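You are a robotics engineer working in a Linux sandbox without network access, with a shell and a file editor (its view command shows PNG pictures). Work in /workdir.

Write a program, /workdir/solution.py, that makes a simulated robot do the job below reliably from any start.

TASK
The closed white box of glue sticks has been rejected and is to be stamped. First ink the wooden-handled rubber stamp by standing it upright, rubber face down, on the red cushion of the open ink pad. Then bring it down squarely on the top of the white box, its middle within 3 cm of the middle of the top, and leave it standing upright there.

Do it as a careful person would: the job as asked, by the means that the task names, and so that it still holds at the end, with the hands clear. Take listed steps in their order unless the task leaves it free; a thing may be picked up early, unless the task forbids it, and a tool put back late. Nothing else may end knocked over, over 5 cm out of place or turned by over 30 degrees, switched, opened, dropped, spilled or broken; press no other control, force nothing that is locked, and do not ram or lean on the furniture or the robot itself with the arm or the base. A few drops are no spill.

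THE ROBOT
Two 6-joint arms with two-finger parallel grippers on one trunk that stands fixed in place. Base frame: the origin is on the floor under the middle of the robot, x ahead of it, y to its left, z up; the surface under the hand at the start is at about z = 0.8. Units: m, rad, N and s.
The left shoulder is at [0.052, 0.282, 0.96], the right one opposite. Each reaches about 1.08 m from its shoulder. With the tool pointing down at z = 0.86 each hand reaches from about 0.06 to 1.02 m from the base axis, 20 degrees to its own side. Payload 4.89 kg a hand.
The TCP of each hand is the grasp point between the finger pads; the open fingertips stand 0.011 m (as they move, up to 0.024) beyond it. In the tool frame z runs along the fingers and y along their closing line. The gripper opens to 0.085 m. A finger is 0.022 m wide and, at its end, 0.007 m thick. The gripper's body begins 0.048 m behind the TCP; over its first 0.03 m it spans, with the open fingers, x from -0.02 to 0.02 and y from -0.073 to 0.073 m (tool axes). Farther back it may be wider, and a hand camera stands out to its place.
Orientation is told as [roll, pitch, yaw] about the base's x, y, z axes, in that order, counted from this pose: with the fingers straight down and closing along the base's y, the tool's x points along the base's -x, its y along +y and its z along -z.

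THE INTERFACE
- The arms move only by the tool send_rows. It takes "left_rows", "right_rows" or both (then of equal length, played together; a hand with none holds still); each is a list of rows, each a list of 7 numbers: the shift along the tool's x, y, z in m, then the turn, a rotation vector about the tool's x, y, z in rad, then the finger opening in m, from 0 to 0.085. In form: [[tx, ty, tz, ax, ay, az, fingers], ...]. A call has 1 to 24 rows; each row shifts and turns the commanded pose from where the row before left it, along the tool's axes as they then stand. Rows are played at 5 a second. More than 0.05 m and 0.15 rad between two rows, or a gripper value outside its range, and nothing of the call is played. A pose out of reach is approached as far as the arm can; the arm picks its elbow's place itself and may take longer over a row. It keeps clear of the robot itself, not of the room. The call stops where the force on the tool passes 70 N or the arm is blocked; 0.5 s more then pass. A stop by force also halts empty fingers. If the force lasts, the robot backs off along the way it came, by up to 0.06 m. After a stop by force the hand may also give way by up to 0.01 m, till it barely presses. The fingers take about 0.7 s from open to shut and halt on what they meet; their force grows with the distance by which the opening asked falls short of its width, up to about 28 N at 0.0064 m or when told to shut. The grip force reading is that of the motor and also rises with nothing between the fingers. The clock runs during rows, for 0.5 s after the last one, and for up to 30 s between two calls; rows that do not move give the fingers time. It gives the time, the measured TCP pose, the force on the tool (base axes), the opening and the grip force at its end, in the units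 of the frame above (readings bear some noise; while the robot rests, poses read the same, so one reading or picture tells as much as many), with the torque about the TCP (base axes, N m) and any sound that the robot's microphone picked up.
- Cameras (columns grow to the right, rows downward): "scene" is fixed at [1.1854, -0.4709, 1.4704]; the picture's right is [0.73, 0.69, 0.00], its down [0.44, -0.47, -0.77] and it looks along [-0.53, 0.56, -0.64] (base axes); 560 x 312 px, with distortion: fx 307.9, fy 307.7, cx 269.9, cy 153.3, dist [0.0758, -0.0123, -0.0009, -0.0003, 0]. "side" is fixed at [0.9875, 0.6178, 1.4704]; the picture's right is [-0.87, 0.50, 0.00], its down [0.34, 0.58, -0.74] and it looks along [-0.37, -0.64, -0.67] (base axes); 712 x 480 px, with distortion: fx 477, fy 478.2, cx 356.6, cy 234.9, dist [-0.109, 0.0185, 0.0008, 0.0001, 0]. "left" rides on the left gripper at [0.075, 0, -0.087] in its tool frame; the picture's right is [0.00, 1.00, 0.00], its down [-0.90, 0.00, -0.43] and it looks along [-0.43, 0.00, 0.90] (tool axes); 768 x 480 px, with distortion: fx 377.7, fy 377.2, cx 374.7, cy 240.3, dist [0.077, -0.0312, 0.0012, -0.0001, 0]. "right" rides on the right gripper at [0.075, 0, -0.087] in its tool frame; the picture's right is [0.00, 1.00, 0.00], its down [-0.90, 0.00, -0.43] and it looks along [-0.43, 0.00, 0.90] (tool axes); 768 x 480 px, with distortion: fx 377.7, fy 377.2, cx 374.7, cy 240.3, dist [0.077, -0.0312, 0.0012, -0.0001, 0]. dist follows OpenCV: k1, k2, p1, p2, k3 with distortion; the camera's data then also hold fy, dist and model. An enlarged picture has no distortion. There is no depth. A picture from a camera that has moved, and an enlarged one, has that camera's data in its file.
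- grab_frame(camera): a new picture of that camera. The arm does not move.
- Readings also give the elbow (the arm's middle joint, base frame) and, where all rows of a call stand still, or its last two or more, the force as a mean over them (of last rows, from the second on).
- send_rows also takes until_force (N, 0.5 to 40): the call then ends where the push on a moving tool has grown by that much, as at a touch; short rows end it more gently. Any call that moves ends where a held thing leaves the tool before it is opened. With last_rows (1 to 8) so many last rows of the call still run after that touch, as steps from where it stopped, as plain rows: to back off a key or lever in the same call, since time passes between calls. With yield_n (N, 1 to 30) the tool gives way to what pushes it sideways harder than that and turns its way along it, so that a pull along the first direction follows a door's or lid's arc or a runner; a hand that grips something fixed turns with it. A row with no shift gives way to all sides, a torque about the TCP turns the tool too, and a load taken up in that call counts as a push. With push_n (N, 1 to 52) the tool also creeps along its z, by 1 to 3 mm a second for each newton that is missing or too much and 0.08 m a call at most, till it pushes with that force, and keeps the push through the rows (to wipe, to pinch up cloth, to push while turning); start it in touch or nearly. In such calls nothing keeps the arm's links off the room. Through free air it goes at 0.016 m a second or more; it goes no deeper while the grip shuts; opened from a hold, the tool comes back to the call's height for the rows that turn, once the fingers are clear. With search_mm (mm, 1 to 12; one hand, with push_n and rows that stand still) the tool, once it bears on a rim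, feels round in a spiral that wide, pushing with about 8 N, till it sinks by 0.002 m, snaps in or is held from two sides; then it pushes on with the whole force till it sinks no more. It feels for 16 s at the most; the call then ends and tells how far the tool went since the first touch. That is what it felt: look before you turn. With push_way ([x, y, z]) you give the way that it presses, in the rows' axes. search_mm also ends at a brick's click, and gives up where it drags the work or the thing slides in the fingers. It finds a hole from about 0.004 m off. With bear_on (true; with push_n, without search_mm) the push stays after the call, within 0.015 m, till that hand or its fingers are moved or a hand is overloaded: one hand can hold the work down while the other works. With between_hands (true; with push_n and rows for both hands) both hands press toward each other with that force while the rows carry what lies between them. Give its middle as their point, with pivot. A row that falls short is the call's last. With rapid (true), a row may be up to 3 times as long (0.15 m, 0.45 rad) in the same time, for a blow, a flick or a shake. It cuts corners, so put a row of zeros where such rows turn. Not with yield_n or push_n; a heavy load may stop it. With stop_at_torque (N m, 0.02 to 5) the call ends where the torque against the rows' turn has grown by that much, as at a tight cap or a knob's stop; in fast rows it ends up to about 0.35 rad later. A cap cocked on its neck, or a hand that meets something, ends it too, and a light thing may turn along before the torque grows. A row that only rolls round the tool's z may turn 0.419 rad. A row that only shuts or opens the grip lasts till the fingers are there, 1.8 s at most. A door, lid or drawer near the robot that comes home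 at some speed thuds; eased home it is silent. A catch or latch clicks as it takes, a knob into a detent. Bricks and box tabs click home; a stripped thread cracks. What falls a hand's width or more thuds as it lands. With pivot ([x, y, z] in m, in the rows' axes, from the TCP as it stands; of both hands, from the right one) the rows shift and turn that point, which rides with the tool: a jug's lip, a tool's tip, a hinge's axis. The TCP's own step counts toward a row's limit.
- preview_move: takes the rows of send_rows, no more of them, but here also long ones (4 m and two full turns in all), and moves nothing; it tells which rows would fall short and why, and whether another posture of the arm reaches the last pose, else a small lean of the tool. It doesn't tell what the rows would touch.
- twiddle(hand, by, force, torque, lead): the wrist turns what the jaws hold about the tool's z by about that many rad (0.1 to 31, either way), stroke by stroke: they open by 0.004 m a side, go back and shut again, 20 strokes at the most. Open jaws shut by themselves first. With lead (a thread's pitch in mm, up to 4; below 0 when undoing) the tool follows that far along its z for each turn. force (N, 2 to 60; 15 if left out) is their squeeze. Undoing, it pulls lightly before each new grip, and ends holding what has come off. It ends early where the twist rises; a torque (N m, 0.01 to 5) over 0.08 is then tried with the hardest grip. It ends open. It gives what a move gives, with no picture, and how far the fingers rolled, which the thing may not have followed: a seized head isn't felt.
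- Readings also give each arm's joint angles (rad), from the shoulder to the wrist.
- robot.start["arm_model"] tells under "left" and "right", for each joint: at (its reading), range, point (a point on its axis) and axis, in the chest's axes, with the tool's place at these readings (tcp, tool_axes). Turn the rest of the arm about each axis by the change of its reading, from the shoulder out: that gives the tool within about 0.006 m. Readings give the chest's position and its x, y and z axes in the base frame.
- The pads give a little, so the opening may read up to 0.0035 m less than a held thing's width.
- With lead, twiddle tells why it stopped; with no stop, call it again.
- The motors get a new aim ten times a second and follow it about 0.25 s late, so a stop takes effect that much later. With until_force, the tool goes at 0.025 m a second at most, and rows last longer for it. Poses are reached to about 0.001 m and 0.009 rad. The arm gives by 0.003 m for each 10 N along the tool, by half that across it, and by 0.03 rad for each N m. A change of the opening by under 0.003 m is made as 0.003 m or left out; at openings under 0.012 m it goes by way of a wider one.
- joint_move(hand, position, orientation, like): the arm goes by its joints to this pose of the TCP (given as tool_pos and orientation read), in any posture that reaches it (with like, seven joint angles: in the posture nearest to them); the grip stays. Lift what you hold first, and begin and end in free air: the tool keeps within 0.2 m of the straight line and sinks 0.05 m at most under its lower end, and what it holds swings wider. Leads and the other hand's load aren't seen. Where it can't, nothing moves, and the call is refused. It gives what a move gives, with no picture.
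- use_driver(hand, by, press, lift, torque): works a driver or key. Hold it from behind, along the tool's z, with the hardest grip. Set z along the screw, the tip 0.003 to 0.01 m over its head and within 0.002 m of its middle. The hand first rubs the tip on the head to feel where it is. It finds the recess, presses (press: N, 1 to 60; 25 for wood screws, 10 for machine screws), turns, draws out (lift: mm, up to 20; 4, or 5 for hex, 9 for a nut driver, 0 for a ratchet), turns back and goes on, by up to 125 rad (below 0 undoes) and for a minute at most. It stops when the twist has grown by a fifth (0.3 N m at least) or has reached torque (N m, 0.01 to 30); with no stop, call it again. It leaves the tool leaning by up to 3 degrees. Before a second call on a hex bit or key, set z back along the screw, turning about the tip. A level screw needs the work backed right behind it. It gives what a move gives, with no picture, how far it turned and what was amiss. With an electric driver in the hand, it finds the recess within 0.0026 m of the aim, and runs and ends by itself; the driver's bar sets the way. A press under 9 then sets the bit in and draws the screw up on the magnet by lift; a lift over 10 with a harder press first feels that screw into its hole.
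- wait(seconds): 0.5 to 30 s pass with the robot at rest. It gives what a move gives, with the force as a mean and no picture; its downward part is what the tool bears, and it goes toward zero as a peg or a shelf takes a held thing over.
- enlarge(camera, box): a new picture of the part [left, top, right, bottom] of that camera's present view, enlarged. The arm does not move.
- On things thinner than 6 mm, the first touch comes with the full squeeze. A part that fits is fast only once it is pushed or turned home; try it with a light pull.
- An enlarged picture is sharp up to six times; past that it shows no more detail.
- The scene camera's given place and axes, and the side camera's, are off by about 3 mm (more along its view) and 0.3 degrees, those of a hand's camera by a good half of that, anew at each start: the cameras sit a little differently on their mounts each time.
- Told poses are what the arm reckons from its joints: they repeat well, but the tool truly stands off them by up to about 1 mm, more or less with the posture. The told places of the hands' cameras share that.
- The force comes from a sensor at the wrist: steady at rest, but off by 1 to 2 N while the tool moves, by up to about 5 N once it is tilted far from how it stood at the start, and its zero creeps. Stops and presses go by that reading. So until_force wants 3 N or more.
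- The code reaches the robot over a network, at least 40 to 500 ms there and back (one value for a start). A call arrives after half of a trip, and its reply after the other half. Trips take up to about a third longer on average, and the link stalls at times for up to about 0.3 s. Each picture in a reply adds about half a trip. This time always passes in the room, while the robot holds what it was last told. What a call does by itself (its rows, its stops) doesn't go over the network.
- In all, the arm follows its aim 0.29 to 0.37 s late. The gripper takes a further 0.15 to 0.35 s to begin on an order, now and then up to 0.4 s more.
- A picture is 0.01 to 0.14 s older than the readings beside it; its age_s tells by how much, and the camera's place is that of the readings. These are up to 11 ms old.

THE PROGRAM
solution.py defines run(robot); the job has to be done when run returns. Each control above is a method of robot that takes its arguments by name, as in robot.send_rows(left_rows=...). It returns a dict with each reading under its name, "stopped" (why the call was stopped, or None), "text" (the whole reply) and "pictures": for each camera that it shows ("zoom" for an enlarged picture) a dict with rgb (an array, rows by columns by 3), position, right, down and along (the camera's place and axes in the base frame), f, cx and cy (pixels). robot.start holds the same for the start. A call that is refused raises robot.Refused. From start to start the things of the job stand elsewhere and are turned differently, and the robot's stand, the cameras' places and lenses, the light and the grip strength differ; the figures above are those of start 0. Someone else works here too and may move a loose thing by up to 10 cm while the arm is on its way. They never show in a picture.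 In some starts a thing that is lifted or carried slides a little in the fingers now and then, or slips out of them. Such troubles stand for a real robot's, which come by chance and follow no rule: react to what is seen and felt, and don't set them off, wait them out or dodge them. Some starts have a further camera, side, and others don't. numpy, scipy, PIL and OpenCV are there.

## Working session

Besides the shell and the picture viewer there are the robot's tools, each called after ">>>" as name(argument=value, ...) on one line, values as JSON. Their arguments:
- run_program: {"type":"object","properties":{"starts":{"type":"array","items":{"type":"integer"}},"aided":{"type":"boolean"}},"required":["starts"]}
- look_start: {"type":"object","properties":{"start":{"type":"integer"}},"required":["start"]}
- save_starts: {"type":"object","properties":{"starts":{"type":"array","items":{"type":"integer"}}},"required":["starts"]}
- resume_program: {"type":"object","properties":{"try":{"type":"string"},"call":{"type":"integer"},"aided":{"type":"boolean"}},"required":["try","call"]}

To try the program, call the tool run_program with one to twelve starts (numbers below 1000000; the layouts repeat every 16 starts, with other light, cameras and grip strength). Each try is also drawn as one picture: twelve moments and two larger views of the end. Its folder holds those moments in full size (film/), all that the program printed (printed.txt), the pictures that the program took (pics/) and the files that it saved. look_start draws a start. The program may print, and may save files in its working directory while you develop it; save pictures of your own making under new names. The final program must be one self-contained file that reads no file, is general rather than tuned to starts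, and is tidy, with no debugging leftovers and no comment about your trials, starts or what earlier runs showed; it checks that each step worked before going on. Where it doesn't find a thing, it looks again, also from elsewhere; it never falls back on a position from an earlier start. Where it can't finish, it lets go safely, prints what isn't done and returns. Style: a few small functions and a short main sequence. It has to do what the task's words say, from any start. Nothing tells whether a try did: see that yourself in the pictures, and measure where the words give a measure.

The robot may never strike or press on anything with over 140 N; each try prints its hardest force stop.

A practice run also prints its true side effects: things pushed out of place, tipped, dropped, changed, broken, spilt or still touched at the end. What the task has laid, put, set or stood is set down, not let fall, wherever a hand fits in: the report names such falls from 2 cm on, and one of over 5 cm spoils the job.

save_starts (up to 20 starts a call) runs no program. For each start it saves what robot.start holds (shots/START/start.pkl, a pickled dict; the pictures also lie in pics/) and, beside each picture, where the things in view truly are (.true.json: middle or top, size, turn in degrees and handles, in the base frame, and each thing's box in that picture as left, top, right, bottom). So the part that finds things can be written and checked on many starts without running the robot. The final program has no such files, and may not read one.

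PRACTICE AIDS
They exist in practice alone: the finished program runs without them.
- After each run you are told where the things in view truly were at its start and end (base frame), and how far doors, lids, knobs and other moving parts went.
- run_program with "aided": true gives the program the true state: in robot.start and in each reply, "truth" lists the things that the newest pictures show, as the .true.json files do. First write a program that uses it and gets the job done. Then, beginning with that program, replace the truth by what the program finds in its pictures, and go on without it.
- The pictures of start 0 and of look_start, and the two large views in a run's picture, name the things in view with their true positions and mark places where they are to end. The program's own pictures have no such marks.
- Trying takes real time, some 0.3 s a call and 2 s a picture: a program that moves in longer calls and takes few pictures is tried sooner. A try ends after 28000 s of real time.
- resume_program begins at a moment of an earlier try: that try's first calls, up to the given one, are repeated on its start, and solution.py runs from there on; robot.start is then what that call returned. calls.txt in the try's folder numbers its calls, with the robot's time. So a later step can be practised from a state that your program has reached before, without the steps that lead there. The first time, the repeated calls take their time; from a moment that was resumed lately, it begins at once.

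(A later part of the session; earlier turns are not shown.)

>>> run_program(starts=[0,12,10,8], aided=true)

```text
start 0: the program ran to its end; ended at 92 s after 56 calls; force stops 0; side effects: none; picture: runs/006_start0/film.png
truly, at the start (base frame, m): rubber stamp middle [0.934, 0.272, 0.839], turned -90.0 degrees; despatch pad top [0.881, 0.063, 0.814], turned 88.0 degrees; inner box middle [0.845, -0.161, 0.83], turned -43.0 degrees; inner box middle [0.82, -0.45, 0.83], turned -91.0 degrees
truly, at the end (base frame, m): rubber stamp middle [0.84, -0.161, 0.899], turned -132.0 degrees; despatch pad top [0.881, 0.063, 0.814], turned 88.0 degrees; inner box middle [0.845, -0.161, 0.83], turned -43.0 degrees; glue stick middle [0.832, 0.43, 0.852], turned 66.0 degrees; glue stick middle [0.84, 0.375, 0.852], turned 66.0 degrees; glue stick middle [0.794, 0.54, 0.852], turned 75.0 degrees; glue stick middle [0.849, 0.485, 0.852], turned 27.0 degrees; inner box middle [0.82, -0.45, 0.83], turned -91.0 degrees
truly, parts that move: boxing table second drawer slides from 0 (shut) to 330 (open) mm: -0 at the start, -0 to -0 on the way, -0 at the end
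uetilt 0
   g10 stamp (0.8810 0.0619 0.8140 yaw 87.5 tilt 0.0) m=0.89 0.0s ERR [ 3.  -0.1  0. ] mm yaw -0.5 truetilt 0
  #41 t=67.2 r n=2  pos [0.8807, 0.0616, 0.8721] ori [-0.003, -0.262, 0.524] F [1.2, 0.0, -0.2] w 0.0309 el 0.50 j6 -0.14 
STEP take True
  #42 t=72.1 r n=19  pos [0.8423, -0.1667, 0.9483] ori [-0.003, -0.262, -0.185] F [0.9, 0.3, -0.6] w 0.0309 el 1.14 j6 0.35 
   g11 HELD  (0.8402 -0.1681 0.8933 yaw 46.4 tilt 3.1) m=0.95 (0.92) ERR [-1.4 -0.7  3.2] mm yaw -1.6 truetilt 0 | prior ERR [ 2.7 -0.7  0.2] mm yaw -1.2 truetilt 0
   g11 pad   (0.8801 0.0623 0.8140 yaw -92.0 tilt 0.0) m=0.89 0.0s ERR [-0.9 -0.7  0. ] mm yaw 0.0 truetilt None
   g11 box   (0.8431 -0.1622 0.8600 yaw 137.4 tilt 0.0) m=0.95 0.0s ERR [-1.9 -1.2  0. ] mm yaw 0.4 truetilt 0
  #45 t=74.8 r n=4  pos [0.8427, -0.1616, 0.9296] ori [-0.004, -0.262, -0.176] F [1.2, 0.5, -0.7] w 0.0309 el 1.15 j6 0.35 
   g12 HELD  (0.8409 -0.1631 0.8754 yaw 48.4 tilt 4.0) m=0.96 (0.93) ERR [-2.6 -1.   4.3] mm yaw 0.4 truetilt 0 | prior ERR [ 2.1 -0.6  0.5] mm yaw -0.7 truetilt 0
   g12 pad   (0.8814 0.0626 0.8140 yaw -91.1 tilt 0.0) m=0.88 0.0s ERR [ 0.4 -0.4  0. ] mm yaw 0.9 truetilt None
   g12 box   (0.8437 -0.1622 0.8600 yaw 137.2 tilt 0.0) m=0.95 0.0s ERR [-1.3 -1.2  0. ] mm yaw 0.2 truetilt 0
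  #48 t=79.1 r n=20 {'until_force': 4} pos [0.8432, -0.1617, 0.918] ori [-0.004, -0.262, -0.176] F [0.9, 0.1, 0.2] w 0.0309 el 1.16 j6 0.35 stopped in row 14 (right hand): the force on the tool changed by as much as was asked; the commanded pose now 
STEP touch True
STEP put True
  #49 t=81.1 r n=6 {'push_n': 8.0} pos [0.8429, -0.1617, 0.9165] ori [-0.002, -0.266, -0.176] F [-1.4, -0.6, 8.3] w 0.0309 el 1.17 j6 0.35 
STEP press True
  #50 t=84.1 r n=2  pos [0.8425, -0.1617, 0.9166] ori [-0.003, -0.26, -0.176] F [0.7, 0.5, -0.8] w 0.0853 el 1.17 j6 0.35 
  #51 t=86.5 r n=8  pos [0.8223, -0.1582, 0.9891] ori [-0.002, -0.264, -0.176] F [0.9, 0.3, -1.2] w 0.0853 el 1.15 j6 0.36 
  #52 t=90.8 r n=16  pos [0.66, -0.3794, 1.2206] ori [-0.003, -0.519, 0.747] F [1.8, -0.4, -1.5] w 0.0853 el 1.50 j6 -1.03 
   g13 pad   (0.8774 0.0614 0.8140 yaw -93.8 tilt 0.0) m=0.84 0.0s ERR [-3.6 -1.6  0. ] mm yaw -1.8 truetilt None
   g13 box   (0.8433 -0.1648 0.8600 yaw 137.5 tilt 0.0) m=0.91 0.0s ERR [-1.7 -3.8  0. ] mm yaw 0.5 truetilt 0
   g13 stamp (0.8393 -0.1648 0.8600 yaw 48.9 tilt 0.0) m=0.93 0.0s ERR [-0.7 -3.8  0. ] mm yaw 0.9 truetilt 0
STEP stands_on True
Done: the stamp is inked and stands on the white box.

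start 12: the program ran to its end; ended at 83 s after 50 calls; force stops 0; side effects: despatch stamp tipped; picture: runs/006_start12/film.png
truly, at the start (base frame, m): rubber stamp middle [0.897, 0.213, 0.839], turned -90.0 degrees; despatch pad top [1.091, 0.181, 0.814], turned 107.0 degrees; inner box middle [0.958, -0.147, 0.83], turned -86.0 degrees; glue stick middle [0.89, 0.375, 0.852], turned 66.0 degrees; glue stick middle [0.882, 0.43, 0.852], turned 66.0 degrees; glue stick middle [0.844, 0.54, 0.852], turned 75.0 degrees; glue stick middle [0.899, 0.485, 0.852], turned 27.0 degrees
truly, at the end (base frame, m): rubber stamp middle [1.041, -0.023, 0.816], turned -133.0 degrees; despatch pad top [1.091, 0.181, 0.814], turned 107.0 degrees; inner box middle [0.958, -0.147, 0.83], turned -87.0 degrees; glue stick middle [0.882, 0.43, 0.852], turned 66.0 degrees; glue stick middle [0.89, 0.375, 0.852], turned 66.0 degrees; glue stick middle [0.844, 0.54, 0.852], turned 75.0 degrees; inner box middle [0.87, -0.45, 0.83], turned -91.0 degrees
truly, parts that move: boxing table second drawer slides from 0 (shut) to 330 (open) mm: -0 at the start, -0 to -0 on the way, -0 at the end
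ilt 0.0) m=0.69 0.2s ERR [-0.1  0.1  0. ] mm yaw -0.4 truetilt None
   g8 box   (0.9630 -0.1446 0.8600 yaw -86.5 tilt 0.0) m=0.95 0.0s ERR [5.  2.4 0. ] mm yaw -0.5 truetilt 0
   g8 stamp (1.0885 0.1860 0.8140 yaw -70.9 tilt 0.0) m=0.85 0.0s ERR [5.5 0.  0. ] mm yaw 2.1 truetilt 0
  #35 t=59.8 l n=8 {'until_force': 10} pos [1.0657, 0.1863, 0.8913] ori [0.002, -0.876, 0.002] F [0.3, -0.6, 1.1] w 0.0847 el 0.62 j6 0.08 
   g9 pad   (1.0911 0.1814 0.8140 yaw 107.1 tilt 0.0) m=0.72 0.2s ERR [0.1 0.4 0. ] mm yaw 0.1 truetilt None
   g9 box   (0.9630 -0.1446 0.8600 yaw -86.5 tilt 0.0) m=0.96 0.0s ERR [5.  2.4 0. ] mm yaw -0.5 truetilt 0
   g9 stamp (1.0886 0.1858 0.8140 yaw -71.0 tilt 0.0) m=0.74 0.4s ERR [ 5.6 -0.2  0. ] mm yaw 2.0 truetilt 0
  #38 t=63.2 l n=5 {'until_force': 10} pos [1.0886, 0.1857, 0.8715] ori [0.004, -0.873, -0.007] F [0.3, -0.1, 1.1] w 0.0847 el 0.41 j6 0.07 
   g10 pad   (1.0918 0.1820 0.8140 yaw 107.2 tilt 0.0) m=0.69 0.2s ERR [0.8 1.  0. ] mm yaw 0.2 truetilt None
   g10 box   (0.9630 -0.1446 0.8600 yaw -86.5 tilt 0.0) m=0.94 0.0s ERR [5.  2.4 0. ] mm yaw -0.5 truetilt 0
   g10 stamp (1.0889 0.1858 0.8140 yaw -71.4 tilt 0.0) m=0.82 0.0s ERR [ 5.9 -0.2  0. ] mm yaw 1.6 truetilt 0
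  #41 t=66.2 l n=2  pos [1.0886, 0.1856, 0.8718] ori [0.002, -0.874, -0.007] F [0.0, -0.3, 1.5] w 0.0299 el 0.41 j6 0.07 
STEP take True
  #42 t=70.0 l n=14  pos [1.0271, 0.0389, 0.939] ori [-0.002, -0.874, -0.237] F [0.5, 0.3, 0.0] w 0.0299 el 0.58 j6 0.01 
  #43 t=72.2 l n=14  pos [0.9779, -0.078, 0.9554] ori [0.0, -0.869, -0.431] F [0.8, -0.3, 1.1] w 0.0000 el 0.53 j6 -0.05 stopped in row 8 (left hand): the held thing left the tool; the commanded pose is now the measured one
     TEXT ['heard: thud']
STEP put False
  #44 t=74.4 l n=2  pos [0.9777, -0.0785, 0.9553] ori [-0.002, -0.869, -0.431] F [0.4, -0.1, 0.6] w 0.0853 el 0.53 j6 -0.05 
  #45 t=76.8 l n=8  pos [0.9227, -0.0524, 1.0073] ori [-0.002, -0.869, -0.431] F [0.7, -0.3, 0.7] w 0.0853 el 0.91 j6 -0.05 
  #46 t=82.3 l n=22  pos [0.6587, 0.3792, 1.2203] ori [0.002, -0.518, -0.745] F [0.0, -0.2, -0.8] w 0.0853 el 1.51 j6 -1.03 
   g11 pad   (1.0906 0.1806 0.8140 yaw 106.9 tilt 0.0) m=0.85 0.0s ERR [-0.4 -0.4  0. ] mm yaw -0.1 truetilt None
   g11 box   (0.9594 -0.1466 0.8600 yaw -87.0 tilt 0.0) m=0.92 0.0s ERR [1.4 0.4 0. ] mm yaw -0.0 truetilt 0
   g11 stamp (1.0107 0.0042 0.8160 yaw 47.7 tilt 90.0) m=0.67 0.8s ERR [-1.4  1.   0. ] mm yaw 0.7 truetilt 89
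Not done: no hand can bring the stamp to the box

start 10: the program ran to its end; ended at 240 s after 188 calls; force stops 0; side effects: none; picture: runs/006_start10/film.png
truly, at the start (base frame, m): rubber stamp middle [1.088, 0.215, 0.839], turned -90.0 degrees; despatch pad top [0.956, 0.022, 0.814], turned -65.0 degrees; inner box middle [0.987, -0.141, 0.83], turned -161.0 degrees; inner box middle [0.87, -0.45, 0.83], turned -91.0 degrees
truly, at the end (base frame, m): rubber stamp middle [0.983, -0.144, 0.899], turned -72.0 degrees; despatch pad top [0.956, 0.022, 0.814], turned -65.0 degrees; inner box middle [0.987, -0.141, 0.83], turned -161.0 degrees; glue stick middle [0.882, 0.43, 0.852], turned 66.0 degrees; glue stick middle [0.89, 0.375, 0.852], turned 66.0 degrees; glue stick middle [0.844, 0.54, 0.852], turned 75.0 degrees; inner box middle [0.87, -0.45, 0.83], turned -91.0 degrees
truly, parts that move: boxing table second drawer slides from 0 (shut) to 330 (open) mm: -0 at the start, -0 to -0 on the way, -0 at the end
  g47 stamp (0.8512 -0.2192 0.8000 yaw 119.5 tilt 0.0) m=0.89 0.0s ERR [ 3.2 -1.2  0. ] mm yaw 0.5 truetilt 0
  #173 t=218.5 r n=2  pos [0.851, -0.2193, 0.8584] ori [0.007, -0.433, 0.52] F [-0.3, -0.3, 1.6] w 0.0308 el 1.42 j6 -0.46 
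STEP take True
  #174 t=223.0 r n=18  pos [0.9922, -0.1422, 0.9484] ori [0.0, -0.436, 0.344] F [-0.7, 0.0, 0.8] w 0.0308 el 0.55 j6 -0.20 
   g48 HELD  (0.9923 -0.1449 0.8917 yaw 108.5 tilt 2.1) m=0.91 (0.88) ERR [ 3.4 -1.1  1.6] mm yaw -0.5 truetilt 0 | prior ERR [2.6 0.8 0. ] mm yaw 0.2 truetilt 0
   g48 pad   (0.9587 0.0189 0.8140 yaw 115.2 tilt 0.0) m=0.89 0.0s ERR [ 2.7 -3.1  0. ] mm yaw 0.2 truetilt None
   g48 box   (0.9872 -0.1437 0.8600 yaw -160.9 tilt 0.0) m=0.92 0.0s ERR [ 0.2 -2.7  0. ] mm yaw 0.1 truetilt 0
  #177 t=224.8 r n=4  pos [0.9862, -0.1436, 0.9304] ori [0.007, -0.431, 0.332] F [-0.2, 0.0, 0.8] w 0.0308 el 0.62 j6 -0.19 
   g49 HELD* (0.9889 -0.1454 0.8729 yaw 107.7 tilt 0.5) m=0.94 (0.88) ERR [ 4.6 -1.6  0.9] mm yaw -0.3 truetilt 0 | prior ERR [ 2.4  0.5 -0. ] mm yaw 0.7 truetilt 0
   g49 pad   (0.9587 0.0189 0.8140 yaw 115.2 tilt 0.0) m=0.88 0.0s ERR [ 2.7 -3.1  0. ] mm yaw 0.2 truetilt None
   g49 box   (0.9878 -0.1438 0.8600 yaw -160.7 tilt 0.0) m=0.94 0.0s ERR [ 0.8 -2.8  0. ] mm yaw 0.3 truetilt 0
  #180 t=228.5 r n=21 {'until_force': 4} pos [0.9862, -0.1433, 0.9185] ori [0.007, -0.429, 0.333] F [-1.0, -1.0, 3.3] w 0.0308 el 0.63 j6 -0.19 stopped in row 14 (right hand): the force on the tool changed by as much as was asked; the commanded pose now 
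STEP touch True
STEP put True
  #181 t=230.4 r n=6 {'push_n': 8.0} pos [0.9859, -0.1433, 0.9176] ori [0.007, -0.435, 0.331] F [-0.8, -0.6, 6.4] w 0.0308 el 0.64 j6 -0.19 
STEP press True
  #182 t=232.6 r n=2  pos [0.9856, -0.1432, 0.9175] ori [0.007, -0.433, 0.331] F [-0.2, -0.7, 1.6] w 0.0851 el 0.64 j6 -0.18 
  #183 t=234.9 r n=8  pos [0.9544, -0.1554, 0.987] ori [0.007, -0.433, 0.331] F [-0.1, 0.4, 0.6] w 0.0851 el 0.77 j6 -0.19 
  #184 t=239.3 r n=18  pos [0.6618, -0.3819, 1.2197] ori [0.005, -0.518, 0.749] F [0.5, 0.4, 0.7] w 0.0851 el 1.49 j6 -1.04 
   g50 pad   (0.9552 0.0273 0.8140 yaw 114.1 tilt 0.0) m=0.79 0.2s ERR [-0.8  5.3  0. ] mm yaw -0.9 truetilt None
   g50 box   (0.9894 -0.1397 0.8600 yaw -159.9 tilt 0.0) m=0.88 0.0s ERR [2.4 1.3 0. ] mm yaw 1.1 truetilt 0
   g50 stamp (0.9847 -0.1446 0.8600 yaw 113.5 tilt 0.0) m=0.84 0.0s ERR [ 1.7 -0.6  0. ] mm yaw 5.5 truetilt 0
STEP stands_on True
Done: the stamp is inked and stands on the white box.

start 8: the program ran to its end; ended at 828 s after 515 calls; force stops 0; side effects: none; picture: runs/006_start8/film.png
truly, at the start (base frame, m): rubber stamp middle [0.956, 0.242, 0.839], turned -90.0 degrees; despatch pad top [0.737, 0.126, 0.814], turned 41.0 degrees; inner box middle [1.002, -0.156, 0.83], turned 39.0 degrees; ink pad middle [0.713, 0.153, 0.808], turned 41.0 degrees; glue stick middle [0.84, 0.375, 0.852], turned 66.0 degrees; glue stick middle [0.832, 0.43, 0.852], turned 66.0 degrees
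truly, at the end (base frame, m): rubber stamp middle [1.012, -0.153, 0.899], turned 122.0 degrees; despatch pad top [0.737, 0.126, 0.814], turned 41.0 degrees; inner box middle [1.007, -0.154, 0.83], turned 37.0 degrees; glue stick middle [0.832, 0.43, 0.852], turned 66.0 degrees; glue stick middle [0.84, 0.375, 0.852], turned 66.0 degrees; glue stick middle [0.794, 0.54, 0.852], turned 75.0 degrees; glue stick middle [0.849, 0.485, 0.852], turned 27.0 degrees; inner box middle [0.82, -0.45, 0.83], turned -91.0 degrees
truly, parts that move: boxing table second drawer slides from 0 (shut) to 330 (open) mm: -0 at the start, -0 to -0 on the way, -0 at the end
ruetilt 0
   g137 pad   (0.7355 0.1305 0.8140 yaw -140.5 tilt 0.0) m=0.88 0.0s ERR [-1.5  4.5  0. ] mm yaw -1.5 truetilt None
   g137 box   (1.0070 -0.1552 0.8600 yaw 35.8 tilt 0.0) m=0.91 0.0s ERR [-0.  -1.2  0. ] mm yaw -1.2 truetilt 0
  #501 t=801.5 r n=13  pos [1.0285, -0.1611, 0.9323] ori [-0.035, -0.715, -0.291] F [-1.4, 0.4, 2.9] w 0.0304 el 0.50 j6 0.40 
   g138 HELD* (1.0317 -0.1645 0.8786 yaw 107.9 tilt 8.5) m=0.95 (0.86) ERR [-7.6  0.6  2.2] mm yaw 2.9 truetilt 11 | prior ERR [-26.9   7.7  13.8] mm yaw 21.0 truetilt 11
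   g138 pad   (0.7349 0.1295 0.8140 yaw -140.3 tilt 0.0) m=0.88 0.0s ERR [-2.1  3.5  0. ] mm yaw -1.3 truetilt None
   g138 box   (1.0064 -0.1543 0.8600 yaw 35.4 tilt 0.0) m=0.91 0.0s ERR [-0.6 -0.3  0. ] mm yaw -1.6 truetilt 0
  #504 t=806.3 r n=11  pos [1.01, -0.1525, 0.9434] ori [-0.021, -0.571, -0.008] F [0.1, -0.2, 1.4] w 0.0304 el 0.60 j6 0.15 
   g139 HELD* (0.9722 -0.1592 0.9130 yaw 157.8 tilt 30.4) m=0.91 (0.83) ERR [-22.2  -0.7  21.7] mm yaw 35.8 truetilt 3 | prior ERR [-6.8 -2.1  3.7] mm yaw 2.9 truetilt 3
   g139 pad   (0.7346 0.1296 0.8140 yaw -140.7 tilt 0.0) m=0.88 0.0s ERR [-2.4  3.6  0. ] mm yaw -1.7 truetilt None
   g139 box   (1.0068 -0.1548 0.8600 yaw 35.5 tilt 0.0) m=0.91 0.0s ERR [-0.2 -0.8  0. ] mm yaw -1.5 truetilt 0
STEP put False
STEP put False
  #507 t=813.0 r n=22 {'until_force': 4} pos [1.0098, -0.1532, 0.9199] ori [-0.021, -0.571, -0.008] F [-0.4, -0.4, 1.7] w 0.0304 el 0.64 j6 0.15 
  #508 t=815.5 r n=22 {'until_force': 4} pos [1.0097, -0.1535, 0.9171] ori [-0.019, -0.571, -0.01] F [-0.6, -0.2, 2.4] w 0.0304 el 0.64 j6 0.15 stopped in row 8 (right hand): the force on the tool changed by as much as was asked; the commanded pose now l
STEP touch True
  #509 t=817.8 r n=2  pos [1.0097, -0.1534, 0.917] ori [-0.019, -0.571, -0.004] F [-0.2, -0.6, 2.0] w 0.0853 el 0.64 j6 0.14 
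  #510 t=820.4 r n=8  pos [0.9668, -0.1512, 0.985] ori [-0.019, -0.571, -0.004] F [-0.1, -1.2, 1.5] w 0.0853 el 0.83 j6 0.15 
  #511 t=825.3 r n=19  pos [0.6602, -0.3802, 1.2198] ori [-0.002, -0.518, 0.749] F [0.6, -1.2, 0.2] w 0.0853 el 1.50 j6 -1.03 
   g140 pad   (0.7363 0.1259 0.8140 yaw -140.2 tilt 0.0) m=0.86 0.0s ERR [-0.7 -0.1  0. ] mm yaw -1.2 truetilt None
   g140 box   (1.0084 -0.1565 0.8600 yaw 37.1 tilt 0.0) m=0.92 0.0s ERR [ 1.4 -2.5  0. ] mm yaw 0.1 truetilt 0
   g140 stamp (1.0127 -0.1543 0.8600 yaw 119.9 tilt 0.0) m=0.86 0.6s ERR [ 0.7 -1.3  0. ] mm yaw -2.1 truetilt 0
Not done: the stamp would not stand on the box
```

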